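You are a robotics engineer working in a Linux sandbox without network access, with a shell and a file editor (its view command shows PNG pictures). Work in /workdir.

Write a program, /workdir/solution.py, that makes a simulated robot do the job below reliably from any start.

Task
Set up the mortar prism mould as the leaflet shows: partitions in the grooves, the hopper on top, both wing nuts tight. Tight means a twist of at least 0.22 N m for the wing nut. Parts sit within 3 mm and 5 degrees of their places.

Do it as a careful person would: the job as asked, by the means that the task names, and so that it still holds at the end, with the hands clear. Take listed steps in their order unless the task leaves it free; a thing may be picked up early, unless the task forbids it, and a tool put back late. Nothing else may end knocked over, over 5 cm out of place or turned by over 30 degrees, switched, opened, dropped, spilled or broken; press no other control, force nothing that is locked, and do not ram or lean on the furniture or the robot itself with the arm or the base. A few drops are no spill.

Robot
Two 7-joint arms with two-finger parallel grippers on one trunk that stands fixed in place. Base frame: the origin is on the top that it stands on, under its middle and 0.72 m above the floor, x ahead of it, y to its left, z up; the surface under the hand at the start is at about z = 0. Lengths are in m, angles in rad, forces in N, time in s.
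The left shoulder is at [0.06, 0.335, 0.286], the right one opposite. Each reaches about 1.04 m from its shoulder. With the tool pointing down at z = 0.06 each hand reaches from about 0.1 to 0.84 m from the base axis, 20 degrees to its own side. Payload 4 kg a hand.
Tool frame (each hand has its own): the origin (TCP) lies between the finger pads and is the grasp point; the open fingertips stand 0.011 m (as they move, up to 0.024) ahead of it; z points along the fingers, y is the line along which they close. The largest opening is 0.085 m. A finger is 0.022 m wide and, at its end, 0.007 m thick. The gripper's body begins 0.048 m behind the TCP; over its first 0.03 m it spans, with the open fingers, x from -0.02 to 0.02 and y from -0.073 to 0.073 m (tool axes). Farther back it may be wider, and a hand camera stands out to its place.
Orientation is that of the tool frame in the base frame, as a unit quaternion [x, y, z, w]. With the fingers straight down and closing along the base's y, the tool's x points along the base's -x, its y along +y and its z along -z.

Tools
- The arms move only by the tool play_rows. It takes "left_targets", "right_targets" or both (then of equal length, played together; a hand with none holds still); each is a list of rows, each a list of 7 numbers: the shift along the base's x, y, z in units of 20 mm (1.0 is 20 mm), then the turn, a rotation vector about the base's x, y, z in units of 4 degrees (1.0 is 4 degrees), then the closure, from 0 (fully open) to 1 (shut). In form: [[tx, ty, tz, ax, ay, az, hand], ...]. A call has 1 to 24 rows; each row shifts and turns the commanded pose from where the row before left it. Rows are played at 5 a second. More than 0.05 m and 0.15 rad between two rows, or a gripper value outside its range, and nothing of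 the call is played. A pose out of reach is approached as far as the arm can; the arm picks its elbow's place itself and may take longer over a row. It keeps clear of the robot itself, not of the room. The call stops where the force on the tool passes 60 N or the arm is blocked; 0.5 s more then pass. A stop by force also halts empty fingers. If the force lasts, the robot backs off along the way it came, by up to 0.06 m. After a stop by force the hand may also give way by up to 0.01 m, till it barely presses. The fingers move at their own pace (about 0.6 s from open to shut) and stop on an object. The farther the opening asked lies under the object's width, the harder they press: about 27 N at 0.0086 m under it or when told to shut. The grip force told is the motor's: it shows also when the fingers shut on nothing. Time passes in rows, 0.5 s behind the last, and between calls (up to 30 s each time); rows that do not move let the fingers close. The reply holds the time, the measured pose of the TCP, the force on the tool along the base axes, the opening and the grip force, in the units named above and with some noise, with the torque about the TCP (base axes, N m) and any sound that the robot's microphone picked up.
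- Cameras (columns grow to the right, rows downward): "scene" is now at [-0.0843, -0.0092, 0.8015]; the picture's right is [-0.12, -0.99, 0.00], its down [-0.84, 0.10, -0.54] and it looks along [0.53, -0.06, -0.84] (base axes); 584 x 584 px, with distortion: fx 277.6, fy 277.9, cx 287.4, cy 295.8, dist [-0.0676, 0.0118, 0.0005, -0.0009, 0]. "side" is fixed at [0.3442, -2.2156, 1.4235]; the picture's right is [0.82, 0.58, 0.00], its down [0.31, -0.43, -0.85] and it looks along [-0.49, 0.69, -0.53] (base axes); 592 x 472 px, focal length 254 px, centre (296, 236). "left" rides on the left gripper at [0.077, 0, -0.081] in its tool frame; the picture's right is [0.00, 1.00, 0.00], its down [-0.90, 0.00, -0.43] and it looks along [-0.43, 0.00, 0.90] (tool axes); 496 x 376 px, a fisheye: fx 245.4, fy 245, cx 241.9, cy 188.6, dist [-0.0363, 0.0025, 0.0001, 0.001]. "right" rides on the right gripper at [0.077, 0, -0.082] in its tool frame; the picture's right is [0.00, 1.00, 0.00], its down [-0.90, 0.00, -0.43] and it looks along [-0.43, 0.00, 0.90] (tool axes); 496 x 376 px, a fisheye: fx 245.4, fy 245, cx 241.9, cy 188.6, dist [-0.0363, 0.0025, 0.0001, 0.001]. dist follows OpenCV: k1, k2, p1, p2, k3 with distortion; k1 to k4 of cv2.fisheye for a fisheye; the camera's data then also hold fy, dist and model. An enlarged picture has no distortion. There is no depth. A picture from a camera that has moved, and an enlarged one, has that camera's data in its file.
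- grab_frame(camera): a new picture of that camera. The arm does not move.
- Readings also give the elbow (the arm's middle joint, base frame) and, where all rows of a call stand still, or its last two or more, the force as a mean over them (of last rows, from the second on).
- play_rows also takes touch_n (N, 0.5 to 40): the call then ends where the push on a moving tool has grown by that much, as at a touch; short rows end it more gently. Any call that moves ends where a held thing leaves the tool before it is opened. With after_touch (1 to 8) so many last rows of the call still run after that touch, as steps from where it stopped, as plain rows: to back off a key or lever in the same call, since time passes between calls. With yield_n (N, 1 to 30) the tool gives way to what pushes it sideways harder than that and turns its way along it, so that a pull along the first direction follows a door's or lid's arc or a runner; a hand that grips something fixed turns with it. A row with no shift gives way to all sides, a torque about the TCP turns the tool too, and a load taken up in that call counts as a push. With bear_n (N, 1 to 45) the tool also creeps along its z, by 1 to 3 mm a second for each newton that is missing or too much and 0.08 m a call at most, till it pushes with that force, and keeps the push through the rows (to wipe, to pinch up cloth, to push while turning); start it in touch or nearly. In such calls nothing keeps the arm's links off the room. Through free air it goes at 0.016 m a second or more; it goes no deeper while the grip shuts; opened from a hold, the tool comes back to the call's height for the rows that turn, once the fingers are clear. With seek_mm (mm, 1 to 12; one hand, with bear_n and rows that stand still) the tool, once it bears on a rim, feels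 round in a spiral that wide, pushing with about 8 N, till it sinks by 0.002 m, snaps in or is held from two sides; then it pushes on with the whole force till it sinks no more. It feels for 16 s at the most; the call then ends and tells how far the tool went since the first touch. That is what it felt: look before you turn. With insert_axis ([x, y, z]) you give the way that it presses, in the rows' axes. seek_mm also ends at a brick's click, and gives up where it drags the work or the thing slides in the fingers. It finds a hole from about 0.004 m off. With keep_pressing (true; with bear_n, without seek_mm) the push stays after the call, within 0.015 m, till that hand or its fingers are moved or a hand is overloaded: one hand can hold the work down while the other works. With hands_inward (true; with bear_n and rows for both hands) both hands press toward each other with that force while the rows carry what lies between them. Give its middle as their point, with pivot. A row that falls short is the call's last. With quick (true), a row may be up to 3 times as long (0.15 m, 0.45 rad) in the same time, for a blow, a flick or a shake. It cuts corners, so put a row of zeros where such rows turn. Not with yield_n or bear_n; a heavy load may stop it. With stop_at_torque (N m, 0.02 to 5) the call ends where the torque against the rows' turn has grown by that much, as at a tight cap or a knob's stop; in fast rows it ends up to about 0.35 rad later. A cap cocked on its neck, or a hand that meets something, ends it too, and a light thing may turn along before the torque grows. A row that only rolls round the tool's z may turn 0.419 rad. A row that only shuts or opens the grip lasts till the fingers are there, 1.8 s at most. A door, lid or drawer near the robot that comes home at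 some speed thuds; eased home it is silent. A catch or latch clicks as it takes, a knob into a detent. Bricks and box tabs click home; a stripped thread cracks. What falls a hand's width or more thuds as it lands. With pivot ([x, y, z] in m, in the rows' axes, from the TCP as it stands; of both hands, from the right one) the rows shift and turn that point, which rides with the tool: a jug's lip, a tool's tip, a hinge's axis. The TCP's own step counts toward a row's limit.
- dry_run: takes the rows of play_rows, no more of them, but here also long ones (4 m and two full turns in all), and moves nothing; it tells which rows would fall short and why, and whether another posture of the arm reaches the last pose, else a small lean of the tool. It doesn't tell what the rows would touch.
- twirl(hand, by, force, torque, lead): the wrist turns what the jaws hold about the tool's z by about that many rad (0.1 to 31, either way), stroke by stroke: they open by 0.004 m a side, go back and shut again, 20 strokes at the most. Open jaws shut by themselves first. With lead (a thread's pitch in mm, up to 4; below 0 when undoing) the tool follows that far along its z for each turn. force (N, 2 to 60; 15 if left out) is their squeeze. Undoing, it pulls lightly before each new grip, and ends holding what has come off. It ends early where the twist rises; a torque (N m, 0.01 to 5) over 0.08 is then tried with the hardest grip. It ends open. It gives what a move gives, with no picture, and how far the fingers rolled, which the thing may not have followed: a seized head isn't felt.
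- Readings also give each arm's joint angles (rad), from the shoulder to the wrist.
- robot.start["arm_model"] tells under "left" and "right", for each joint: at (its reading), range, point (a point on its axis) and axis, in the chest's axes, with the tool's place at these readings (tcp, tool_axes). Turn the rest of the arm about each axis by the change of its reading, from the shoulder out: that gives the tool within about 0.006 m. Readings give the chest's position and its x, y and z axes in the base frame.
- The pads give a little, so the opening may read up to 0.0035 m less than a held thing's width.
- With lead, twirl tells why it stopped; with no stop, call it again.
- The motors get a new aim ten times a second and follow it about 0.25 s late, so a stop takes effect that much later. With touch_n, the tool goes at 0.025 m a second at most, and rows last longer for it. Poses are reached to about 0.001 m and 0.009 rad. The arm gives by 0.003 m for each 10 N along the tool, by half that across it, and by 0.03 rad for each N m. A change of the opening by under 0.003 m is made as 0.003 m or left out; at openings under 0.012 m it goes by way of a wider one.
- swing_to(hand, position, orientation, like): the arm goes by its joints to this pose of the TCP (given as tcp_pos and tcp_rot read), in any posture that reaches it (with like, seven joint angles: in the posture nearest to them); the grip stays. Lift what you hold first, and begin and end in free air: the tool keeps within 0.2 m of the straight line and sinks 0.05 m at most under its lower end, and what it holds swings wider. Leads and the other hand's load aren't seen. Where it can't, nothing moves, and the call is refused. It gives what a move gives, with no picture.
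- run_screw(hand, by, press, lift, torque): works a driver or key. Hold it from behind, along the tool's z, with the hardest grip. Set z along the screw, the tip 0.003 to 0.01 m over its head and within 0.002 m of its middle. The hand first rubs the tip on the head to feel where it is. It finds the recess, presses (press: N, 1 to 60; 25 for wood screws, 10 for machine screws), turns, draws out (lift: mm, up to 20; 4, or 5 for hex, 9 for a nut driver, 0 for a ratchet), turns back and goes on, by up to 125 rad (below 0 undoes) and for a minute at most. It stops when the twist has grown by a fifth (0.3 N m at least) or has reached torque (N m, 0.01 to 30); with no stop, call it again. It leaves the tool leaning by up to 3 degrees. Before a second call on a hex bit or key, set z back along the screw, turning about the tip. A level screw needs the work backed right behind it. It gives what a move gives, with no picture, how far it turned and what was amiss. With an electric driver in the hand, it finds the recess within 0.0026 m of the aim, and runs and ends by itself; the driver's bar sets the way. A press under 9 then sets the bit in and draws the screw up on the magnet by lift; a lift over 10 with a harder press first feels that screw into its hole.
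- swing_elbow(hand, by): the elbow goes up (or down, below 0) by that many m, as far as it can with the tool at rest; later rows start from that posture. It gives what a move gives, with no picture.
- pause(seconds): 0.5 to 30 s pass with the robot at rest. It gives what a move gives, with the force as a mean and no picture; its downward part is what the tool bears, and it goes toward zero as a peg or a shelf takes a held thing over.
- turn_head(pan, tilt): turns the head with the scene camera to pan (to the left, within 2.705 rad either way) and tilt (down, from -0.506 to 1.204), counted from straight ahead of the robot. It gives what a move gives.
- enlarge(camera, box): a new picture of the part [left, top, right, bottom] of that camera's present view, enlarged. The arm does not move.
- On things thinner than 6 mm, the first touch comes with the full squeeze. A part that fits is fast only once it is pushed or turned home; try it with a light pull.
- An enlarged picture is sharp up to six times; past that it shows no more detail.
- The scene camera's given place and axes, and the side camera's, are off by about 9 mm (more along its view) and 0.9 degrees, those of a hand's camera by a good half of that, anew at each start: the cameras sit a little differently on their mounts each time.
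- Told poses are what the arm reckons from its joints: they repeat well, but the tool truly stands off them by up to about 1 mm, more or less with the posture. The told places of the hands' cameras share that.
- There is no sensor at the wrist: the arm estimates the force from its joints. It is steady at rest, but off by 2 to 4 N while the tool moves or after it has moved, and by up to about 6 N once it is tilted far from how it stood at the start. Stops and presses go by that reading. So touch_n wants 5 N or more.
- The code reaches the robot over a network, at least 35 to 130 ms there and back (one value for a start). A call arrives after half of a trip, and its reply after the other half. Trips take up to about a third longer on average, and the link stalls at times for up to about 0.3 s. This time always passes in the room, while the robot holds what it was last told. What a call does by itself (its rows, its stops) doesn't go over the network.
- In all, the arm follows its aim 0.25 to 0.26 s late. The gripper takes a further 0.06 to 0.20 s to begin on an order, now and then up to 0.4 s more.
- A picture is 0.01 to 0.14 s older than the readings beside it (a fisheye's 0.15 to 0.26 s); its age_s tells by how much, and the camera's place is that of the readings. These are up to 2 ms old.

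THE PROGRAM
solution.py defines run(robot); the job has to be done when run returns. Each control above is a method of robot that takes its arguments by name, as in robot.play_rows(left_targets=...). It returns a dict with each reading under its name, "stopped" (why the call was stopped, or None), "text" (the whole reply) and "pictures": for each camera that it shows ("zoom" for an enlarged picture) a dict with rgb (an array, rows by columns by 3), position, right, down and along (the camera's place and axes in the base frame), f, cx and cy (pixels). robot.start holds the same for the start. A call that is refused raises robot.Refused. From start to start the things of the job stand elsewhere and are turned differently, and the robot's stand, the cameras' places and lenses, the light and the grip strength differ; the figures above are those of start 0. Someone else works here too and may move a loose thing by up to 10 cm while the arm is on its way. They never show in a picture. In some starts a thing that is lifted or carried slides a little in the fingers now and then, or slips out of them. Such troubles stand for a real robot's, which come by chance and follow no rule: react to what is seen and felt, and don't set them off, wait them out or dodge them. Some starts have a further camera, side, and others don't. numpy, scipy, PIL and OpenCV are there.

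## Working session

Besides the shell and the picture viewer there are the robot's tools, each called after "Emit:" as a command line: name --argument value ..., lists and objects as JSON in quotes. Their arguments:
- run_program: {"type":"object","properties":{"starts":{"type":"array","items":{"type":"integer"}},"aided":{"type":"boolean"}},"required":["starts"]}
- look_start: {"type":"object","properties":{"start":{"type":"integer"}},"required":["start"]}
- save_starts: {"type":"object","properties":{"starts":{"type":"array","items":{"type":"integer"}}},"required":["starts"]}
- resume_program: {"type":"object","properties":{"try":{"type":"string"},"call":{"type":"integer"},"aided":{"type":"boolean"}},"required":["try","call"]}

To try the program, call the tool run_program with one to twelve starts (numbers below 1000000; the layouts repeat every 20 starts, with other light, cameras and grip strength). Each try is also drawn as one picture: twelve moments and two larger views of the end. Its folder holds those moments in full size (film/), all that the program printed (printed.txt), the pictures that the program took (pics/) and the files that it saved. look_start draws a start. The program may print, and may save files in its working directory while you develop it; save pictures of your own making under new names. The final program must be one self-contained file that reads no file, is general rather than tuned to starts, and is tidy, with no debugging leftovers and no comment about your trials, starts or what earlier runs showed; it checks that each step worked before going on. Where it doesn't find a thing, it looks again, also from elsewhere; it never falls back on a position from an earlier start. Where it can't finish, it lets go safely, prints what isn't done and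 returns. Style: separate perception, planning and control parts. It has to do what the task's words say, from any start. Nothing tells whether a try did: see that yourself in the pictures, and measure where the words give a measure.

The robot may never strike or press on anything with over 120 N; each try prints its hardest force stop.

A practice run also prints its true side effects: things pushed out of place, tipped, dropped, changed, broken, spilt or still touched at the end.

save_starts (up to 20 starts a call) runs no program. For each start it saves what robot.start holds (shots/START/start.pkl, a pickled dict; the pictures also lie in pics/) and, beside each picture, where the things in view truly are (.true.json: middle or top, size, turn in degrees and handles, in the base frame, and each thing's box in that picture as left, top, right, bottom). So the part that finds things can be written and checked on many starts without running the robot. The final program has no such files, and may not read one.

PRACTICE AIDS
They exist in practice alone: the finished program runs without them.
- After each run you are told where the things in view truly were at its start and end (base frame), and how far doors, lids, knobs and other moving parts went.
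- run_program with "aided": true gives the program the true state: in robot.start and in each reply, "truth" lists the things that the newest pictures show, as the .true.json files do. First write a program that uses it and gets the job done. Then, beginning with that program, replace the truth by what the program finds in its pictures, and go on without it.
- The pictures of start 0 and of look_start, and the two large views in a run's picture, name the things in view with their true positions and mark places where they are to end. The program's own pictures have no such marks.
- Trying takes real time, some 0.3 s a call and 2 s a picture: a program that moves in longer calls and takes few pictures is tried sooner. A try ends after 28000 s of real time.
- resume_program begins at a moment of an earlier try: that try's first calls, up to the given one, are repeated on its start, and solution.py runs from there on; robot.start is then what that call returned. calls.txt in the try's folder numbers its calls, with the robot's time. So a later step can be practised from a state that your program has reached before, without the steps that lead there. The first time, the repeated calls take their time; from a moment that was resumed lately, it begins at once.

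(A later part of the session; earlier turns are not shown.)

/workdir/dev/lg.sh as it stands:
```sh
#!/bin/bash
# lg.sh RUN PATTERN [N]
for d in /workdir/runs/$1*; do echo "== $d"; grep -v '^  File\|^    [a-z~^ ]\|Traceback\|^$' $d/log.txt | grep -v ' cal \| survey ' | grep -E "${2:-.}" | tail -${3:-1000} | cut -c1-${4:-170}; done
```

```bash
cd /workdir/dev; cat src/d_parts.py src/g_find.py src/f_colour.py
```

```text
# ======================================================================
# The parts of the kit
# ======================================================================

BASE_HALF, BASE_TOP = (0.100, 0.145), 0.012
PIN_X, PIN_Y, PIN_TOP = 0.050, 0.087, 0.0263
STUD_Y, STUD_TOP, COLLAR_TOP = 0.128, 0.095, 0.0512
PLATE_HEIGHT = 0.040
END_PLATE_SIZE, PARTITION_SIZE = np.array([(0.180, 0.014, PLATE_HEIGHT), (0.166, 0.010, PLATE_HEIGHT)])
LEAFLET_LEAN, RACK_HEIGHT = 22 * DEG, 0.015
GROOVES, GROOVE_WIDTH, GROOVE_DEPTH = (-0.075, -0.025, 0.025, 0.075), 0.0114, 0.0036
HOPPER_HEIGHT, EAR_THICKNESS = 0.028, 0.006
SLEEVE_HEIGHT, SLEEVE_RADIUS = 0.026, 0.011
HUB_HEIGHT, HUB_RADIUS, NUT_HEIGHT, NUT_SPAN = 0.013, 0.009, 0.025, 0.042
SLEEVE_TOP = BASE_TOP + PLATE_HEIGHT + EAR_THICKNESS + SLEEVE_HEIGHT
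LEDGES = 0.005, BASE_TOP + PLATE_HEIGHT + EAR_THICKNESS, BASE_TOP + PLATE_HEIGHT + HOPPER_HEIGHT
NUT_TRAVEL, PITCH = 7 * MM, 1.25 * MM
WING = [(0.009, 0.003), (0.0138, 0.0043), (0.021, 0.015), (0.0205, 0.023), (0.0155, 0.025), (0.009, 0.0135)]


def base_shape():
    """The base plate. Origin: on the table under its middle; the studs lie along y."""
    hx, hy = BASE_HALF
    shape = Shape(box(-hx, hx, -hy, hy, 0, BASE_TOP - 0.5 * MM))
    shape.rectangle(-hx + 0.6 * MM, hx - 0.6 * MM, -hy + 0.6 * MM, hy - 0.6 * MM, BASE_TOP, 5 * MM, 0.4)
    for b in (-1, 1):
        y = b * STUD_Y
        shape.solids += cylinder(0, y, 0.008, 0, COLLAR_TOP) + cylinder(0, y, 0.004, 0, STUD_TOP - MM)
        shape.circle(0, y, 0.0031, STUD_TOP, 12)
        shape.circle(0, y, 0.008, COLLAR_TOP, 24)
        shape.shaft(0, y, 0.004, COLLAR_TOP, STUD_TOP, 12)
        shape.shaft(0, y, 0.008, BASE_TOP, COLLAR_TOP, 6, 0.5)
        for a in (-1, 1):
            shape.solids += cylinder(a * PIN_X, b * PIN_Y, 0.003, 0, PIN_TOP - 2 * MM)
            shape.circle(a * PIN_X, b * PIN_Y, 0.0017, PIN_TOP, 12)
            shape.circle(a * 0.085, b * 0.130, 0.00335, 0.0145, 16)
            shape.hole(a * 0.085, b * 0.130, 0.0016, 0.0145, 8)
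    return shape


def end_plate_shape():
    """An end plate. Origin: its middle; x runs along it, z up, and the grooves face +y."""
    hx, hy, hz = END_PLATE_SIZE / 2
    corners = [(-hx, hy), (-hx, -hy), (hx, -hy), (hx, hy)]
    solids = box(-hx, hx, -hy, hy - GROOVE_DEPTH, -hz, hz)
    for x in GROOVES[::-1]:
        a, b = x + GROOVE_WIDTH / 2, x - GROOVE_WIDTH / 2
        solids += box(corners[-1][0], a, 0, hy, -hz, hz)
        corners += [(a, hy), (a, hy - GROOVE_DEPTH), (b, hy - GROOVE_DEPTH), (b, hy)]
    shape = Shape(solids + box(corners[-1][0], -hx, 0, hy, -hz, hz))
    for z in (-hz, hz):
        shape.outline([(x, y, z) for x, y in corners], 2.5 * MM)
        for x in (-PIN_X, PIN_X):
            shape.hole(x, 0, 0.0034, z, 20)
    for x, y in corners:
        shape.line((x, y, -hz), (x, y, hz), 5 * MM, 0.6)
    return shape


def partition_shape():
    """A partition, with bevelled edges. Origin: its middle; x runs along it, z up."""
    half, bevel = PARTITION_SIZE / 2, MM
    shape = Shape(Solids([np.eye(4)], [half - bevel / 2], [False]))
    for i, a, b in itertools.product(range(3), (-1, 1), (-1, 1)):
        along, u, v = np.roll(np.eye(3), -i, axis=0) * [[1], [a], [b]]
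        middle, end = (u + v) * (half - bevel / 2), along * (half - bevel)
        shape.line(middle - end, middle + end, min(end.sum() / 8, 3 * MM), 1.0, unit(u + v), (u - v) * bevel / 2)
    return shape


def hopper_shape():
    """The hopper. Origin: the middle of its underside; the ears lie along x."""
    top, ear = HOPPER_HEIGHT, EAR_THICKNESS
    shape = Shape(union(box(a * 0.080, a * 0.086, -0.076, 0.076, 0, top)
                        + box(-0.086, 0.086, a * 0.070, a * 0.076, 0, top)
                        + box(-0.086, 0.086, a * 0.022, a * 0.028, 0, top)
                        + box(a * 0.086, a * 0.142, -0.014, 0.014, 0, ear) for a in (-1, 1)))
    shape.rectangle(-0.086, 0.086, -0.076, 0.076, top - 0.3 * MM, 5 * MM)
    for y0, y1 in ((-0.070, -0.028), (-0.022, 0.022), (0.028, 0.070)):
        shape.rectangle(0.080, -0.080, y0, y1, top - 0.3 * MM, 5 * MM)
    for a in (-1, 1):
        for b in (-1, 1):
            shape.line((a * 0.086, b * 0.0138, ear), (a * 0.142, b * 0.0138, ear))
        shape.line((a * 0.1418, -0.014, ear), (a * 0.1418, 0.014, ear))
        shape.hole(a * STUD_Y, 0, 0.005, ear, 20)
    return shape


def sleeve_shape():
    """A sleeve. Origin: its middle; z is its axis."""
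    half = SLEEVE_HEIGHT / 2
    shape = Shape(cylinder(0, 0, SLEEVE_RADIUS, -half, half))
    for z in (-half, half):
        shape.circle(0, 0, SLEEVE_RADIUS - 0.1 * MM, z, 40)
        shape.hole(0, 0, 0.0056, z, 20, 0.5)
    shape.shaft(0, 0, SLEEVE_RADIUS, -half, half, 10)
    return shape


def nut_shape():
    """A wing nut. Origin: the middle of its underside; z is its axis, the wings lie along x."""
    wing = (box(-0.0035, 0.0035, -0.0022, 0.0022, -0.0095, 0.0095).at(shift(0.0145, 0, 0.014) @ turn(Y, 0.54))
            + box(0.016, 0.0205, -0.0022, 0.0022, 0.015, 0.023))
    shape = Shape(cylinder(0, 0, HUB_RADIUS, 0, HUB_HEIGHT) + wing + wing.at(turn(Z, np.pi)))
    for z in (0, HUB_HEIGHT):
        shape.circle(0, 0, HUB_RADIUS - 0.25 * MM, z, 32)
        shape.hole(0, 0, 0.0047, z, 20, 0.7)
    shape.shaft(0, 0, HUB_RADIUS, 0, HUB_HEIGHT, 6)
    for a, y in itertools.product((-1, 1), (-0.0017, 0.0017)):
        for (x0, z0), (x1, z1) in zip(WING, WING[1:]):
            shape.line((a * x0, y, z0), (a * x1, y, z1), 1.5 * MM, 0.7)
    return shape


class Rest:
    """One way in which a part lies on the bench.

    `lay` is the part's pose in a level frame at `height`; the look repeats after the yaw `period`;
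    `play` is how far it may be off this way of lying: in height, and in tilt about x and y.
    """

    def __init__(self, name, shape, lay, height, period, play):
        self.name, self.lay, self.height, self.period, self.play = name, lay, height, period, play
        self.shape = Group([(shape, lay)])
        self.lowest = -self.shape.points[:, 2].min()


class Kind:
    """A kind of part: how many there are, its colour, its shape and the ways it can lie."""

    def __init__(self, name, count, colour, shape, rests):
        self.name, self.count, self.colour, self.shape = name, count, colour, shape
        self.rests = [Rest(label, shape, *details) for label, *details in rests]
        self.spheres = covering_spheres(shape.solids, 0.01)


def plate_kind(name, count, shape, size, faces):
    """`faces` are the quarter turns that lay the plate on a face that looks different."""
    rests = [("upright", np.eye(4), PLATE_HEIGHT / 2 + 3 * MM, len(faces) * np.pi, (5 * MM, 0.02, 0.002))]
    rests += [("flat", turn(X, face * np.pi / 2), size[1] / 2 + MM, np.pi, (4 * MM, 0.08, 0.03)) for face in faces]
    return Kind(name, count, None, shape, rests)


LEVEL = (0.3 * MM, 0.003, 0.003)
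ON_SIDE = turn(X, np.pi / 2)
BASE = Kind("base", 1, "red", base_shape(), [("upright", np.eye(4), 0, np.pi, (0.1 * MM, 1e-4, 1e-4))])
END_PLATE = plate_kind("end plate", 2, end_plate_shape(), END_PLATE_SIZE, (1, -1))
PARTITION = plate_kind("partition", 4, partition_shape(), PARTITION_SIZE, (1,))
HOPPER = Kind("hopper", 1, "green", hopper_shape(), [("upright", np.eye(4), 0, np.pi, (2 * MM, 0.02, 0.01))])
SLEEVE = Kind("sleeve", 2, "black", sleeve_shape(), [
    ("upright", np.eye(4), SLEEVE_HEIGHT / 2, 0, LEVEL), ("lying", ON_SIDE, SLEEVE_RADIUS, np.pi, LEVEL)])
NUT = Kind("wing nut", 2, "gold", nut_shape(), [
    ("upright", shift(0, 0, -0.01), 0.01, np.pi, LEVEL),
    *[("lying", turn(Y, roll) @ ON_SIDE @ shift(0, 0, -0.011), HUB_RADIUS, 2 * np.pi, (0.3 * MM, 0.003, 0.15))
      for roll in (0, -0.3, 0.3)],
    ("on its wings", turn(X, 2.09) @ shift(0, 0, -0.011), 0.0088, 2 * np.pi, (0.5 * MM, 0.03, 0.01))])
THICKNESS = {END_PLATE: END_PLATE_SIZE[1], PARTITION: PARTITION_SIZE[1]}
PARTS, SMALL_PARTS = (END_PLATE, PARTITION, HOPPER, SLEEVE, NUT), (SLEEVE, NUT)


# ======================================================================
# Perception: finding the parts and the room
# ======================================================================


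class Thing:
    """A part as it was seen. `frame` is the level frame of its rest, `ground` the height that it lies on."""

    def __init__(self, kind, rest, frame, score=0.0, ground=0.0):
        self.kind, self.rest, self.frame, self.score, self.ground = kind, rest, frame, score, ground

    @property
    def pose(self):
        return self.frame @ self.rest.lay

    @property
    def place(self):
        return self.frame[:3, 3]

    @property
    def solids(self):
        return self.rest.shape.solids.at(self.frame)

    @property
    def points(self):
        return apply(self.frame, self.rest.shape.points)

    def fitted(self, views, reach, others=None, mount=None):
        """The thing with its pose fitted to the views; its score is the share of edges seen."""
        rest, size = self.rest, np.abs(self.rest.shape.points).max()
        prior = flat_pose(*self.place[:2], self.ground + rest.height, yaw_of(self.frame))
        sigma = [2 * reach, 2 * reach, *rest.play, 2 * reach / size if rest.period else 1e-4]
        fit = fit_shape(views, rest.shape, self.frame, sigma, reach, others, mount, prior)
        sunk = self.ground - apply(fit.pose, rest.shape.points)[:, 2].min()
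        if sunk > MM:
            sigma[2] = 0.2 * MM
            fit = fit_shape(views, rest.shape, lifted(fit.pose, sunk), sigma, min(reach, 0.004), others)
        return Thing(self.kind, rest, fit.pose, fit.support * min(fit.count / 30, 1), self.ground)


def match_blob(view, kind, blob, ground=0.0):
    """The poses of a part whose silhouettes suit a mask, the best first; the score is the overlap."""
    rows, columns = np.nonzero(blob)
    centre = np.array([columns.mean(), rows.mean()])
    zoom = 30 / (np.hypot(columns - centre[0], rows - centre[1]).max() + 1)
    size, middle = (96, 96), np.array([48.0, 48.0])
    smooth = cv2.GaussianBlur(blob.astype(np.float32), (0, 0), 0.4 / min(zoom, 1))
    seen = cv2.warpAffine(smooth, np.c_[zoom * np.eye(2), middle - zoom * centre], size) > 0.5

    def trial(rest, corners, spot, yaw):
        pieces = (view.project(apply(flat_pose(*spot, yaw), corners)) - centre) * zoom + middle
        moments = cv2.moments(silhouette(pieces, size))
        off = middle - np.array([moments["m10"], moments["m01"]]) / max(moments["m00"], 1)
        drawn = silhouette(pieces + off, size) > 0
        return (drawn & seen).sum() / max((drawn | seen).sum(), 1), yaw, off

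    matches = []
    for rest in kind.rests:
        corners = rest.shape.solids.corners()
        height = ground + rest.height
        spot = view.locate(centre, height + corners[..., 2].mean())
        spot[2] = height
        coarse = [trial(rest, corners, spot, yaw) for yaw in np.arange(0, rest.period + 1e-6, 15 * DEG)[:24]]
        coarse.sort(key=lambda t: -t[0])
        rivals = [t for t in coarse if abs(wrap(t[1] - coarse[0][1], rest.period or 1)) > 0.6]
        for _, rough, off in coarse[:1] + rivals[:1]:
            near = view.locate(view.project(spot) + off / zoom, height)
            steps = np.linspace(-8, 8, 7) * DEG if rest.period else [0]
            overlap, yaw, off = max((trial(rest, corners, near, rough + s) for s in steps), key=lambda t: t[0])
            near = view.locate(view.project(near) + off / zoom, height)
            matches.append(Thing(kind, rest, flat_pose(*near, yaw), overlap, ground))
    return sorted(matches, key=lambda thing: -thing.score)


def ground_at(base, points):
    """The height of what lies under the points: the base plate or the bench."""
    return BASE_TOP * (np.abs(apply(inverse(base.frame), points)[..., :2]) < BASE_HALF).all(axis=-1)


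def find_by_colour(view, kind, ground=0.0, base=None):
    """For each patch of the part's colour and about its size, the poses that suit it."""
    rest = kind.rests[0]
    mask = (getattr(view.colours, kind.colour) & view.clear).astype(np.uint8)
    pixel = view.eye[2] / view.f[0]
    mask = cv2.morphologyEx(mask, cv2.MORPH_CLOSE, disc(int(np.clip(2 * MM / pixel, 1, 8))))
    if kind is not HOPPER:
        mask = ndimage.binary_fill_holes(mask).astype(np.uint8)
    count, labels, stats, centres = cv2.connectedComponentsWithStats(mask)
    found = []
    for i in np.flatnonzero(stats[1:, cv2.CC_STAT_AREA] >= 12) + 1:
        spot = view.locate(centres[i], rest.height + (ground or 0))
        pixels = view.project(apply(pose(spot), rest.shape.solids.corners()))
        expected = cv2.contourArea(cv2.convexHull(np.clip(pixels, -4000, 4000).reshape(-1, 2).astype(np.float32)))
        if 0.2 < stats[i, cv2.CC_STAT_AREA] / max(expected, 1) < 1.8 and within_reach(spot):
            found.append(match_blob(view, kind, labels == i, ground_at(base, spot) if ground is None else ground))
    return found


def within_reach(point):
    return point[0] > 0.03 and np.hypot(point[0] - 0.06, abs(point[1]) - 0.335) < 0.75


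class BenchMap:
    """The bench from above: where any view shows its bare top, and where something pale stands."""

    STEP = 0.003

    def __init__(self, views):
        xs, ys = np.arange(-0.05, 1.0, self.STEP), np.arange(-0.9, 0.9, self.STEP)
        self.cells = np.stack(np.broadcast_arrays(xs[:, None], ys[None], 0.0), axis=2)
        bench, pale, seen = np.zeros((3, len(xs), len(ys)))
        for view in views:
            layers = np.dstack([view.colours.bench, view.colours.pale, view.clear]) & view.clear[..., None]
            pixels = view.project(self.cells)
            steep = np.linalg.norm(self.cells - view.eye, axis=2) < 2.5 * view.eye[2]
            votes = (sample(layers.astype(np.float32), pixels) > 0.6) & steep[..., None]
            bench, pale, seen = bench + votes[..., 0], pale + votes[..., 1], seen + votes[..., 2]
        self.seen = seen > 0
        self.bare = self.patches((bench > 0) & (bench >= pale), 2, 0.01)
        self.plain = bench > 0.7 * seen
        self.pale, self.paleness = (pale > 0) & ~self.bare, pale / np.maximum(seen, 1)

    def patches(self, mask, radius, area):
        """The mask without its thin parts and its patches under that area."""
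        mask = cv2.morphologyEx(mask.astype(np.uint8), cv2.MORPH_OPEN, disc(radius))
        count, labels, stats, _ = cv2.connectedComponentsWithStats(mask)
        return (stats[:, cv2.CC_STAT_AREA] * self.STEP ** 2 > area)[labels] & (mask > 0)

    def boundary(self, region, beyond, bearings):
        """The straight line along which `region` best gives way to `beyond`, facing one of the bearings.

        Returns a level frame on that line, with x across it, and the ends of the stretch along its y.
        """
        rim = region & ~ndimage.binary_erosion(region, border_value=1)
        rim = self.cells[rim & (cv2.dilate(beyond.astype(np.uint8), disc(3)) > 0)][:, :2]
        bulk = self.cells[::4, ::4][region[::4, ::4]][:, :2]
        ticks, best = np.arange(-1.5, 1.5, self.STEP), (0, 0, 0)
        for bearing in bearings:
            normal = np.array([np.cos(bearing), np.sin(bearing)])
            on_line = ndimage.gaussian_filter1d(np.histogram(rim @ normal, ticks)[0].astype(float), 1.5)
            past = len(bulk) - np.roll(np.cumsum(np.histogram(bulk @ normal, ticks)[0]), -4)
            score = on_line - 0.05 * past
            best = max(best, (score.max(), bearing, ticks[score.argmax()] + self.STEP))
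        frame = turn(Z, best[1]) @ shift(best[2])
        along = rim[np.abs(rim @ frame[:2, 0] - best[2]) < 0.012] @ frame[:2, 1]
        return (frame, along.min(), along.max()) if best[0] > 4 else (frame, 0.0, 0.0)

    def pale_share(self, frame, near, far, start, end):
        """How pale the views show a rectangle of that frame."""
        x, y, _ = np.moveaxis(apply(inverse(frame), self.cells), 2, 0)
        strip = self.seen & (x > near) & (x < far) & (y > start) & (y < end)
        return self.paleness[strip].mean() if strip.sum() > 500 else 0.0

    def walls(self):
        """Walls stand where the bare top ends along a straight line, with something pale beyond."""
        walls = Solids()
        for side, paleness in ((-90, 0.8), (0, 0.6), (90, 0.8)):
            frame, start, end = self.boundary(self.bare, self.seen & ~self.bare, np.arange(side - 15, side + 15, 0.25) * DEG)
            if end - start > 0.2 and self.pale_share(frame, 0.03, 0.15, start, end) > paleness:
                walls += box(0, 1, -2, 2, -0.1, 2).at(frame)
        return walls

    def leaflets(self, walls):
        """Leaflets are large pale patches within the walls. They lean back from their feet."""
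        inside = np.ones(self.pale.shape, bool)
        for frame, half in zip(walls.poses, walls.halves):
            inside &= apply(inverse(frame), self.cells)[..., 0] < -half[0] - 0.02
        labels, count = ndimage.label(self.patches(self.pale & inside, 1, 0.012))
        leaflets = Solids()
        for sheet in (labels == i + 1 for i in range(count)):
            frame, start, end = self.boundary(sheet, self.bare, np.arange(150, 210, 0.5) * DEG)
            if frame[0, 3] > 0.2 and end - start > 0.08 and self.pale_share(frame, -0.22, -0.005, start, end) > 0.6:
                sides = start - 0.005, end + 0.005
                leaflets += (box(-0.03, 0, *sides, 0, 0.3).at(frame @ turn(Y, -LEAFLET_LEAN))
                             + box(-0.2, -0.1, *sides, 0, 0.28).at(frame))
        return leaflets

    def room(self):
        walls = self.walls()
        return walls + self.leaflets(walls)

    def elbow_room(self, known):
        """For a coarse grid of places, how far the bare top reaches round each, but for the known solids."""
        away = known.gaps(self.cells.reshape(-1, 3)).min(axis=0, initial=1).reshape(self.plain.shape)
        free = self.patches(self.plain | (away < 0.012) | self.bare & (away < 0.04), 1, 0.01)
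        room = ndimage.distance_transform_edt(free, self.STEP)
        return self.cells[::7, ::7].reshape(-1, 3), room[::7, ::7].ravel()


class Colours:
    """A picture's pixels sorted by material. Colours are judged against the bench top's own."""

    def __init__(self, view):
        red, green, blue = np.moveaxis(np.log(view.smooth + 12), 2, 0)
        reddish, yellowish = red - green, green - blue
        bench = self.surely_bench(reddish + yellowish, (np.abs(reddish - yellowish) < 0.15) & (green > 4))
        reddish, yellowish, light = (c - np.median(c[bench]) for c in (reddish, yellowish, green))
        warm = reddish + yellowish
        self.bench = (np.abs(warm) < 0.13) & (np.abs(reddish - yellowish) < 0.11) & (np.abs(light + 0.1) < 0.5)
        self.pale = (warm < -0.13) & (reddish > -0.25) & (light > -0.45)
        self.steel = (warm < -0.13) & (reddish > -0.3)
        self.red = reddish - yellowish > 0.22
        self.green = (reddish - yellowish < -0.2) & (reddish < -0.25)
        self.gold = (yellowish > 0.3) & (yellowish - reddish > 0.25) & ~self.green
        self.black = ((light < -0.8) | self.steel & (light < 0)) & ~self.green & ~self.red & ~self.gold

    @staticmethod
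    def surely_bench(warmth, dull):
        """Of the dull colours that fill much of the picture, the bench top's is the warmest."""
        counts, edges = np.histogram(warmth[dull], np.arange(0.1, 0.56, 0.01))
        counts = ndimage.gaussian_filter1d(counts.astype(float), 2.5, mode="nearest")
        peaks = np.flatnonzero((counts[1:-1] > counts[:-2]) & (counts[1:-1] >= counts[2:])) + 1
        peaks = peaks[counts[peaks] > 0.25 * counts[peaks].max(initial=0)]
        bench = dull & (np.abs(warmth - (edges[peaks[-1]] if len(peaks) else 0.3)) < 0.06)
        return bench | (bench.sum() < 50)
```

```bash
cd /workdir/dev; ./lg.sh 054_start1/ 'PLAN|SETB|TRUE| see |grasp|!|narrow|truth' 16 170;  ./lg.sh 054_start3 'PLAN|SETB|TRUE| see |grasp|!|narrow|down|truth' 60 170; ./lg.sh 054_start6 'PLAN|SETB|TRUE| see |grasp|!|narrow|down' 45 170
```

```text
== /workdir/runs/054_start1/calls.txt
== /workdir/runs/054_start1/film
== /workdir/runs/054_start1/film.png
== /workdir/runs/054_start1/go0220.pkl
== /workdir/runs/054_start1/go0314.pkl
== /workdir/runs/054_start1/go0661.pkl
== /workdir/runs/054_start1/log.txt
== /workdir/runs/054_start1/pics
== /workdir/runs/054_start1/printed.txt
== /workdir/runs/054_start1/solution.py
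== /workdir/runs/054_start1/state0074.pkl
== /workdir/runs/054_start1/state0100.pkl
== /workdir/runs/054_start1/state0131.pkl
== /workdir/runs/054_start1/state0179.pkl
== /workdir/runs/054_start1/state0281.pkl
== /workdir/runs/054_start1/state0302.pkl
== /workdir/runs/054_start1/state0377.pkl
== /workdir/runs/054_start1/state0403.pkl
== /workdir/runs/054_start1/state0439.pkl
== /workdir/runs/054_start1/state0476.pkl
== /workdir/runs/054_start1/state0520.pkl
== /workdir/runs/054_start1/state0554.pkl
== /workdir/runs/054_start1/state0580.pkl
== /workdir/runs/054_start1/state0610.pkl
== /workdir/runs/054_start1/state0643.pkl
== /workdir/runs/054_start1/survey020.pkl
== /workdir/runs/054_start1/survey063.pkl
== /workdir/runs/054_start1/survey084.pkl
== /workdir/runs/054_start1/trails.pkl
== /workdir/runs/054_start1/v020_seated0.pkl
== /workdir/runs/054_start1/v020_seated1.pkl
== /workdir/runs/054_start1/v021_see.pkl
== /workdir/runs/054_start1/v022_held.pkl
== /workdir/runs/054_start1/v023_held.pkl
== /workdir/runs/054_start1/v024_seated0.pkl
== /workdir/runs/054_start1/v025_see.pkl
== /workdir/runs/054_start1/v026_held.pkl
== /workdir/runs/054_start1/v027_held.pkl
== /workdir/runs/054_start1/v028_seated1.pkl
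== /workdir/runs/054_start1/v029_see.pkl
== /workdir/runs/054_start1/v031_held.pkl
== /workdir/runs/054_start1/v033_held.pkl
== /workdir/runs/054_start1/v036_held.pkl
== /workdir/runs/054_start1/v038_held.pkl
== /workdir/runs/054_start1/v040_see.pkl
== /workdir/runs/054_start1/v042_held.pkl
== /workdir/runs/054_start1/v044_held.pkl
== /workdir/runs/054_start1/v047_held.pkl
== /workdir/runs/054_start1/v063_seated2.pkl
== /workdir/runs/054_start1/v063_seated3.pkl
== /workdir/runs/054_start1/v063_seated4.pkl
== /workdir/runs/054_start1/v063_seated5.pkl
== /workdir/runs/054_start1/v064_see.pkl
== /workdir/runs/054_start1/v066_held.pkl
== /workdir/runs/054_start1/v068_see.pkl
== /workdir/runs/054_start1/v084_seated3.pkl
== /workdir/runs/054_start1/v084_seated4.pkl
== /workdir/runs/054_start1/v084_seated5.pkl
== /workdir/runs/054_start1/v085_see.pkl
== /workdir/runs/054_start1/v087_held.pkl
== /workdir/runs/054_start1/v089_see.pkl
== /workdir/runs/054_start1/v091_held.pkl
== /workdir/runs/054_start1/v093_held.pkl
== /workdir/runs/054_start1/v095_seated3.pkl
== /workdir/runs/054_start1/v096_see.pkl
== /workdir/runs/054_start1/v098_held.pkl
== /workdir/runs/054_start1/v100_held.pkl
== /workdir/runs/054_start1/v102_seated4.pkl
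== /workdir/runs/054_start1/v103_see.pkl
== /workdir/runs/054_start1/v105_held.pkl
== /workdir/runs/054_start1/v107_held.pkl
== /workdir/runs/054_start1/v110_held.pkl
== /workdir/runs/054_start1/v112_held.pkl
== /workdir/runs/054_start1/v114_see.pkl
== /workdir/runs/054_start1/v116_held.pkl
== /workdir/runs/054_start1/v118_held.pkl
== /workdir/runs/054_start1/v120_seated5.pkl
== /workdir/runs/054_start1/v121_see.pkl
== /workdir/runs/054_start1/v122_held.pkl
== /workdir/runs/054_start1/v123_held.pkl
== /workdir/runs/054_start1/v124_seated6.pkl
== /workdir/runs/054_start1/v125_see.pkl
== /workdir/runs/054_start1/v126_held.pkl
== /workdir/runs/054_start1/v127_held.pkl
== /workdir/runs/054_start1/v128_seated8.pkl
== /workdir/runs/054_start1/v129_see.pkl
== /workdir/runs/054_start1/v130_held.pkl
== /workdir/runs/054_start1/v131_held.pkl
== /workdir/runs/054_start1/v132_seated7.pkl
== /workdir/runs/054_start1/v133_see.pkl
== /workdir/runs/054_start1/v134_held.pkl
== /workdir/runs/054_start3
  83 p21 154s  see wing nut lying (0.3969 -0.1776 0.0089) 80 s0.87 was [-1.5  1.   0.2 -0.   5.6 -2. ]
  83 p21 154s PLAN right -> wing nut upright (0.2230 -0.3330 0.0100) 170 s1.00 pitch0 roll16 bite4 open30 c2.3
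  88 p21 163s   grasp w=0.0132 37.8
  97 p22 178s   down [ 224.7 -354.    25.4 -122.2   11.     3.1] [ 2.7  0.8 -0.1] 0.0132
 101 p23 181s      truth [([0.226, -0.332, 0.013], -171.0, 0)] [ 0.223 -0.333  0.   ]
 107 p24 196s  see end plate upright (0.2877 0.0977 0.0249) 0 s0.94 was [-0.4 -1.2 -2.1  0.2  0.  -0.1]
 107 p24 196s PLAN right slot pitch-35 roll-0 bite20 open24 c3.7
 112 p24 206s   grasp w=0.0140 38.1
 115 p24 210s   ! play_rows stopped in row 5 (right hand): the held thing left the tool; the commanded pose is now the measured one
 115 p24 210s SETBACK Lost('the end plate slipped out of the jaws')
 159 p40 334s   TRUE grooved end plate [0.241, 0.058, 0.021] -90.0 16 ('upright', array([41.,  7., -0.]))
 159 p40 334s   TRUE grooved end plate [0.283, 0.071, 0.024] -90.0 16 ('upright', array([-1., -6., -3.]))
 163 p41 369s  see end plate askew (0.2830 0.0722 0.0235) 0 s0.90 was [ 0.9  7.2  2.6 17.5  0.  -0.6]
 167 p42 374s  see end plate askew (0.2831 0.0723 0.0237) 0 s0.94 was [  0.1   0.2   0.1 -16.4  -0.3   0.2]
 167 p42 374s PLAN left -> end plate upright (0.2827 -0.0909 0.0320) 0 s1.00 pitch-25 roll9 bite14 open24 c7.2
 173 p42 385s SETBACK Lost('the jaws did not close on the end plate as planned')
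 234 p58 568s   TRUE grooved end plate [0.241, 0.058, 0.021] -90.0 16 ('upright', array([41.,  5.,  2.]))
 234 p58 568s   TRUE grooved end plate [0.283, 0.071, 0.024] -90.0 16 ('upright', array([-1., -8., -1.]))
 234 p58 568s SETBACK Lost('no part for this step can be found and taken')
 282 p74 695s   TRUE grooved end plate [0.241, 0.058, 0.021] -90.0 16 ('upright', array([41.,  7., -0.]))
 282 p74 695s   TRUE grooved end plate [0.283, 0.071, 0.024] -90.0 16 ('upright', array([-1., -6., -3.]))
 287 p75 737s  see end plate askew (0.2833 0.0719 0.0242) 0 s0.94 was [ 0.8  6.9  4.1 22.6  0.3  0.3]
 293 p76 748s  see end plate askew (0.2830 0.0723 0.0236) 0 s0.95 was [ -0.3   0.2  -0.7 -19.   -0.2   0.1]
 293 p76 748s PLAN left -> end plate upright (0.2827 -0.0909 0.0320) 0 s1.00 pitch-35 roll9 bite14 open24 c8.2
 299 p76 758s SETBACK Lost('the jaws did not close on the end plate as planned')
 349 p92 889s   TRUE grooved end plate [0.241, 0.058, 0.021] -90.0 17 ('upright', array([41.,  7.,  1.]))
 349 p92 889s   TRUE grooved end plate [0.283, 0.071, 0.024] -90.0 17 ('upright', array([-1., -6., -2.]))
 349 p92 889s SETBACK Lost('no part for this step can be found and taken')
 405 p108 1058s   TRUE grooved end plate [0.241, 0.058, 0.021] -90.0 17 ('upright', array([42.,  5.,  1.]))
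 405 p108 1058s   TRUE grooved end plate [0.283, 0.071, 0.024] -90.0 17 ('upright', array([-0., -8., -2.]))
 410 p109 1099s  see end plate upright (0.2835 0.0686 0.0242) 0 s0.70 was [ 0.9  4.9  2.4 11.  -0.1  0.1]
 416 p110 1109s  see end plate askew (0.2828 0.0723 0.0236) 0 s0.92 was [-0.6  3.7 -0.9  5.4  0.3 -0.2]
 416 p110 1109s PLAN left -> end plate upright (0.2827 -0.0909 0.0320) 0 s1.00 pitch-35 roll9 bite14 open24 c9.3
 422 p110 1119s SETBACK Lost('the jaws did not close on the end plate as planned')
 476 p126 1252s   TRUE grooved end plate [0.241, 0.058, 0.021] -90.0 17 ('upright', array([42.,  7., -0.]))
 476 p126 1252s   TRUE grooved end plate [0.283, 0.071, 0.024] -90.0 17 ('upright', array([-0., -6., -3.]))
 480 p127 1286s  see end plate askew (0.2830 0.0721 0.0234) 0 s0.91 was [ 0.4  7.2  3.2 21.8  0.4 -0.1]
 484 p128 1291s  see end plate askew (0.2828 0.0723 0.0237) 0 s0.93 was [ -0.2   0.3   0.2 -18.7  -0.5   0.3]
 484 p128 1291s PLAN left -> end plate upright (0.2827 -0.0909 0.0320) 0 s1.00 pitch-35 roll9 bite14 open24 c10.4
 490 p128 1301s SETBACK Lost('the jaws did not close on the end plate as planned')
== /workdir/runs/054_start6
 381 p75 694s   grasp w=0.0100 37.5
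 410 p82 750s  see hopper upright (0.2644 -0.3236 0.0003) 1 s0.97 was [ 0.8  1.1  1.6 -0.6 -1.   0. ]
 410 p82 750s PLAN right slot pitch-12 roll0 bite18 open72 c1.5
 419 p82 768s   grasp w=0.0560 38.1
 422 p82 773s    narrow or way out True
 440 p86 795s  see sleeve upright (0.4377 -0.1664 0.0130) 0 s0.96 was [-1.5 -0.3  0.   0.  -0.  -0. ]
 440 p86 795s PLAN right slot pitch0 roll0 bite16 open38 c1.1
 445 p86 802s   grasp w=0.0212 37.7
 467 p90 827s  see sleeve upright (0.4176 -0.0009 0.0130) -0 s0.92 was [-1.2 -0.9  0.1 -0.   0.  -0. ]
 467 p90 827s PLAN left slot pitch0 roll0 bite16 open38 c1.4
 472 p90 834s   grasp w=0.0216 38.0
 484 p92 856s   ! play_rows the left tool went since the first touch: [-0.0013, -0.0005, -0.0001] stopped in row 2 (left hand): it sank and bears again, or is held from t
 497 p94 876s  see wing nut lying (0.4503 0.0681 0.0138) -60 s0.80 was [-1.6  1.5 -0.1 -0.2 -7.8 -2.1]
 497 p94 876s PLAN right -> wing nut upright (0.3070 -0.2700 0.0100) -105 s1.00 pitch-10 roll-0 bite4 open29 c2.3
 505 p94 888s SETBACK Lost('the jaws did not close on the wing nut as planned')
 569 p111 1016s  see wing nut lying (0.4525 0.0651 0.0139) -61 s0.75 was [  2.6   1.4   0.7  -0.2 -10.4  -0. ]
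 576 p112 1027s  see wing nut lying (0.4505 0.0675 0.0139) -60 s0.83 was [-3.  -0.6  0.3  0.   2.3  1.3]
 580 p113 1032s  see wing nut lying (0.4505 0.0658 0.0138) -62 s0.83 was [ 1.4 -0.9 -0.1  0.2 11.9 -2. ]
 580 p113 1032s PLAN right -> wing nut upright (0.3490 -0.2700 0.0100) -107 s1.00 pitch-25 roll-8 bite4 open29 c5.3
 591 p113 1052s SETBACK Lost('the jaws did not close on the wing nut as planned')
 649 p130 1219s  see wing nut lying (0.4509 0.0681 0.0090) -60 s0.86 was [ 0.2 -0.5  0.2 -0.1 -4.2 -3. ]
 649 p130 1219s PLAN right -> wing nut upright (0.3700 -0.2700 0.0100) -15 s1.00 pitch-10 roll0 bite4 open29 c6.5
 654 p130 1227s   grasp w=0.0127 37.7
 662 p131 1239s   down [ 380.5 -250.7   27.5  120.6  -26.4  -14.2] [-1.1  0.3 -0.4] 0.0127
 671 p133 1249s  see wing nut lying (0.3274 -0.2065 0.0090) 168 s0.90 was [ 1.3  0.3  0.  -0.2  5.4 -3.5]
 671 p133 1249s PLAN right -> wing nut upright (0.3490 -0.3120 0.0100) 168 s1.00 pitch10 roll-8 bite4 open29 c1.8
 676 p133 1257s   grasp w=0.0133 37.5
 683 p134 1266s   down [ 347.5 -333.1   27.7 -122.5    1.4   -1.3] [ 2.  -2.3  1.9] 0.0133
 691 p136 1275s  see wing nut lying (0.3511 -0.2923 0.0089) -163 s0.87 was [  2.1 -19.7  -1.1   1.7  -6.7  28.7]
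 695 p137 1280s  see None was wing nut lying (0.3511 -0.2923 0.0089) -163 s0.87
 695 p137 1280s SETBACK Lost('the wing nut is not where it was seen')
 743 p153 1395s   TRUE wing nut [0.372, -0.269, 0.013] -14.0 0 None
 743 p153 1395s   TRUE wing nut [0.35, -0.292, 0.009] -163.0 90 None
 743 p153 1395s SETBACK Lost('no part for this step can be found and taken')
 802 p169 1517s   TRUE wing nut [0.372, -0.269, 0.013] -14.0 0 ('upright', array([-1., -6., -3.]))
 802 p169 1517s   TRUE wing nut [0.35, -0.292, 0.009] -163.0 90 ('upright', array([21., 17.,  1.]))
 807 p170 1529s  see None was wing nut upright (0.3710 -0.2748 0.0101) 9 s0.58
 807 p170 1529s SETBACK Lost('the wing nut is not where it was seen')
 861 p186 1655s   TRUE wing nut [0.372, -0.269, 0.013] -14.0 0 ('on its wings', array([-8., -4.,  1.]))
 861 p186 1655s   TRUE wing nut [0.35, -0.292, 0.009] -163.0 90 ('on its wings', array([14., 19.,  5.]))
 866 p187 1677s  see None was wing nut on its wings (0.3637 -0.2729 0.0141) 29 s0.53
 866 p187 1677s SETBACK Lost('the wing nut is not where it was seen')
 921 p203 1783s   TRUE wing nut [0.372, -0.269, 0.013] -14.0 0 None
 921 p203 1783s   TRUE wing nut [0.35, -0.292, 0.009] -163.0 90 None
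 921 p203 1783s SETBACK Lost('no part for this step can be found and taken')grep: /workdir/runs/054_start1/calls.txt/log.txt: Not a directory
grep: /workdir/runs/054_start1/film/log.txt: No such file or directory
grep: /workdir/runs/054_start1/film.png/log.txt: Not a directory
grep: /workdir/runs/054_start1/go0220.pkl/log.txt: Not a directory
grep: /workdir/runs/054_start1/go0314.pkl/log.txt: Not a directory
grep: /workdir/runs/054_start1/go0661.pkl/log.txt: Not a directory
grep: /workdir/runs/054_start1/log.txt/log.txt: Not a directory
grep: /workdir/runs/054_start1/pics/log.txt: No such file or directory
grep: /workdir/runs/054_start1/printed.txt/log.txt: Not a directory
grep: /workdir/runs/054_start1/solution.py/log.txt: Not a directory
grep: /workdir/runs/054_start1/state0074.pkl/log.txt: Not a directory
grep: /workdir/runs/054_start1/state0100.pkl/log.txt: Not a directory
grep: /workdir/runs/054_start1/state0131.pkl/log.txt: Not a directory
grep: /workdir/runs/054_start1/state0179.pkl/log.txt: Not a directory
grep: /workdir/runs/054_start1/state0281.pkl/log.txt: Not a directory
grep: /workdir/runs/054_start1/state0302.pkl/log.txt: Not a directory
grep: /workdir/runs/054_start1/state0377.pkl/log.txt: Not a directory
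grep: /workdir/runs/054_start1/state0403.pkl/log.txt: Not a directory
grep: /workdir/runs/054_start1/state0439.pkl/log.txt: Not a directory
grep: /workdir/runs/054_start1/state0476.pkl/log.txt: Not a directory
grep: /workdir/runs/054_start1/state0520.pkl/log.txt: Not a directory
grep: /workdir/runs/054_start1/state0554.pkl/log.txt: Not a directory
grep: /workdir/runs/054_start1/state0580.pkl/log.txt: Not a directory
grep: /workdir/runs/054_start1/state0610.pkl/log.txt: Not a directory
grep: /workdir/runs/054_start1/state0643.pkl/log.txt: Not a directory
grep: /workdir/runs/054_start1/survey020.pkl/log.txt: Not a directory
grep: /workdir/runs/054_start1/survey063.pkl/log.txt: Not a directory
grep: /workdir/runs/054_start1/survey084.pkl/log.txt: Not a directory
grep: /workdir/runs/054_start1/trails.pkl/log.txt: Not a directory
grep: /workdir/runs/054_start1/v020_seated0.pkl/log.txt: Not a directory
grep: /workdir/runs/054_start1/v020_seated1.pkl/log.txt: Not a directory
grep: /workdir/runs/054_start1/v021_see.pkl/log.txt: Not a directory
grep: /workdir/runs/054_start1/v022_held.pkl/log.txt: Not a directory
grep: /workdir/runs/054_start1/v023_held.pkl/log.txt: Not a directory
grep: /workdir/runs/054_start1/v024_seated0.pkl/log.txt: Not a directory
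grep: /workdir/runs/054_start1/v025_see.pkl/log.txt: Not a directory
grep: /workdir/runs/054_start1/v026_held.pkl/log.txt: Not a directory
grep: /workdir/runs/054_start1/v027_held.pkl/log.txt: Not a directory
grep: /workdir/runs/054_start1/v028_seated1.pkl/log.txt: Not a directory
grep: /workdir/runs/054_start1/v029_see.pkl/log.txt: Not a directory
grep: /workdir/runs/054_start1/v031_held.pkl/log.txt: Not a directory
grep: /workdir/runs/054_start1/v033_held.pkl/log.txt: Not a directory
grep: /workdir/runs/054_start1/v036_held.pkl/log.txt: Not a directory
grep: /workdir/runs/054_start1/v038_held.pkl/log.txt: Not a directory
grep: /workdir/runs/054_start1/v040_see.pkl/log.txt: Not a directory
grep: /workdir/runs/054_start1/v042_held.pkl/log.txt: Not a directory
grep: /workdir/runs/054_start1/v044_held.pkl/log.txt: Not a directory
grep: /workdir/runs/054_start1/v047_held.pkl/log.txt: Not a directory
grep: /workdir/runs/054_start1/v063_seated2.pkl/log.txt: Not a directory
grep: /workdir/runs/054_start1/v063_seated3.pkl/log.txt: Not a directory
grep: /workdir/runs/054_start1/v063_seated4.pkl/log.txt: Not a directory
grep: /workdir/runs/054_start1/v063_seated5.pkl/log.txt: Not a directory
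grep: /workdir/runs/054_start1/v064_see.pkl/log.txt: Not a directory
grep: /workdir/runs/054_start1/v066_held.pkl/log.txt: Not a directory
grep: /workdir/runs/054_start1/v068_see.pkl/log.txt: Not a directory
grep: /workdir/runs/054_start1/v084_seated3.pkl/log.txt: Not a directory
grep: /workdir/runs/054_start1/v084_seated4.pkl/log.txt: Not a directory
grep: /workdir/runs/054_start1/v084_seated5.pkl/log.txt: Not a directory
grep: /workdir/runs/054_start1/v085_see.pkl/log.txt: Not a directory
grep: /workdir/runs/054_start1/v087_held.pkl/log.txt: Not a directory
grep: /workdir/runs/054_start1/v089_see.pkl/log.txt: Not a directory
grep: /workdir/runs/054_start1/v091_held.pkl/log.txt: Not a directory
grep: /workdir/runs/054_start1/v093_held.pkl/log.txt: Not a directory
grep: /workdir/runs/054_start1/v095_seated3.pkl/log.txt: Not a directory
grep: /workdir/runs/054_start1/v096_see.pkl/log.txt: Not a directory
grep: /workdir/runs/054_start1/v098_held.pkl/log.txt: Not a directory
grep: /workdir/runs/054_start1/v100_held.pkl/log.txt: Not a directory
grep: /workdir/runs/054_start1/v102_seated4.pkl/log.txt: Not a directory
grep: /workdir/runs/054_start1/v103_see.pkl/log.txt: Not a directory
grep: /workdir/runs/054_start1/v105_held.pkl/log.txt: Not a directory
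grep: /workdir/runs/054_start1/v107_held.pkl/log.txt: Not a directory
grep: /workdir/runs/054_start1/v110_held.pkl/log.txt: Not a directory
grep: /workdir/runs/054_start1/v112_held.pkl/log.txt: Not a directory
grep: /workdir/runs/054_start1/v114_see.pkl/log.txt: Not a directory
grep: /workdir/runs/054_start1/v116_held.pkl/log.txt: Not a directory
grep: /workdir/runs/054_start1/v118_held.pkl/log.txt: Not a directory
grep: /workdir/runs/054_start1/v120_seated5.pkl/log.txt: Not a directory
grep: /workdir/runs/054_start1/v121_see.pkl/log.txt: Not a directory
grep: /workdir/runs/054_start1/v122_held.pkl/log.txt: Not a directory
grep: /workdir/runs/054_start1/v123_held.pkl/log.txt: Not a directory
grep: /workdir/runs/054_start1/v124_seated6.pkl/log.txt: Not a directory
grep: /workdir/runs/054_start1/v125_see.pkl/log.txt: Not a directory
grep: /workdir/runs/054_start1/v126_held.pkl/log.txt: Not a directory
grep: /workdir/runs/054_start1/v127_held.pkl/log.txt: Not a directory
grep: /workdir/runs/054_start1/v128_seated8.pkl/log.txt: Not a directory
grep: /workdir/runs/054_start1/v129_see.pkl/log.txt: Not a directory
grep: /workdir/runs/054_start1/v130_held.pkl/log.txt: Not a directory
grep: /workdir/runs/054_start1/v131_held.pkl/log.txt: Not a directory
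grep: /workdir/runs/054_start1/v132_seated7.pkl/log.txt: Not a directory
grep: /workdir/runs/054_start1/v133_see.pkl/log.txt: Not a directory
grep: /workdir/runs/054_start1/v134_held.pkl/log.txt: Not a directory
```

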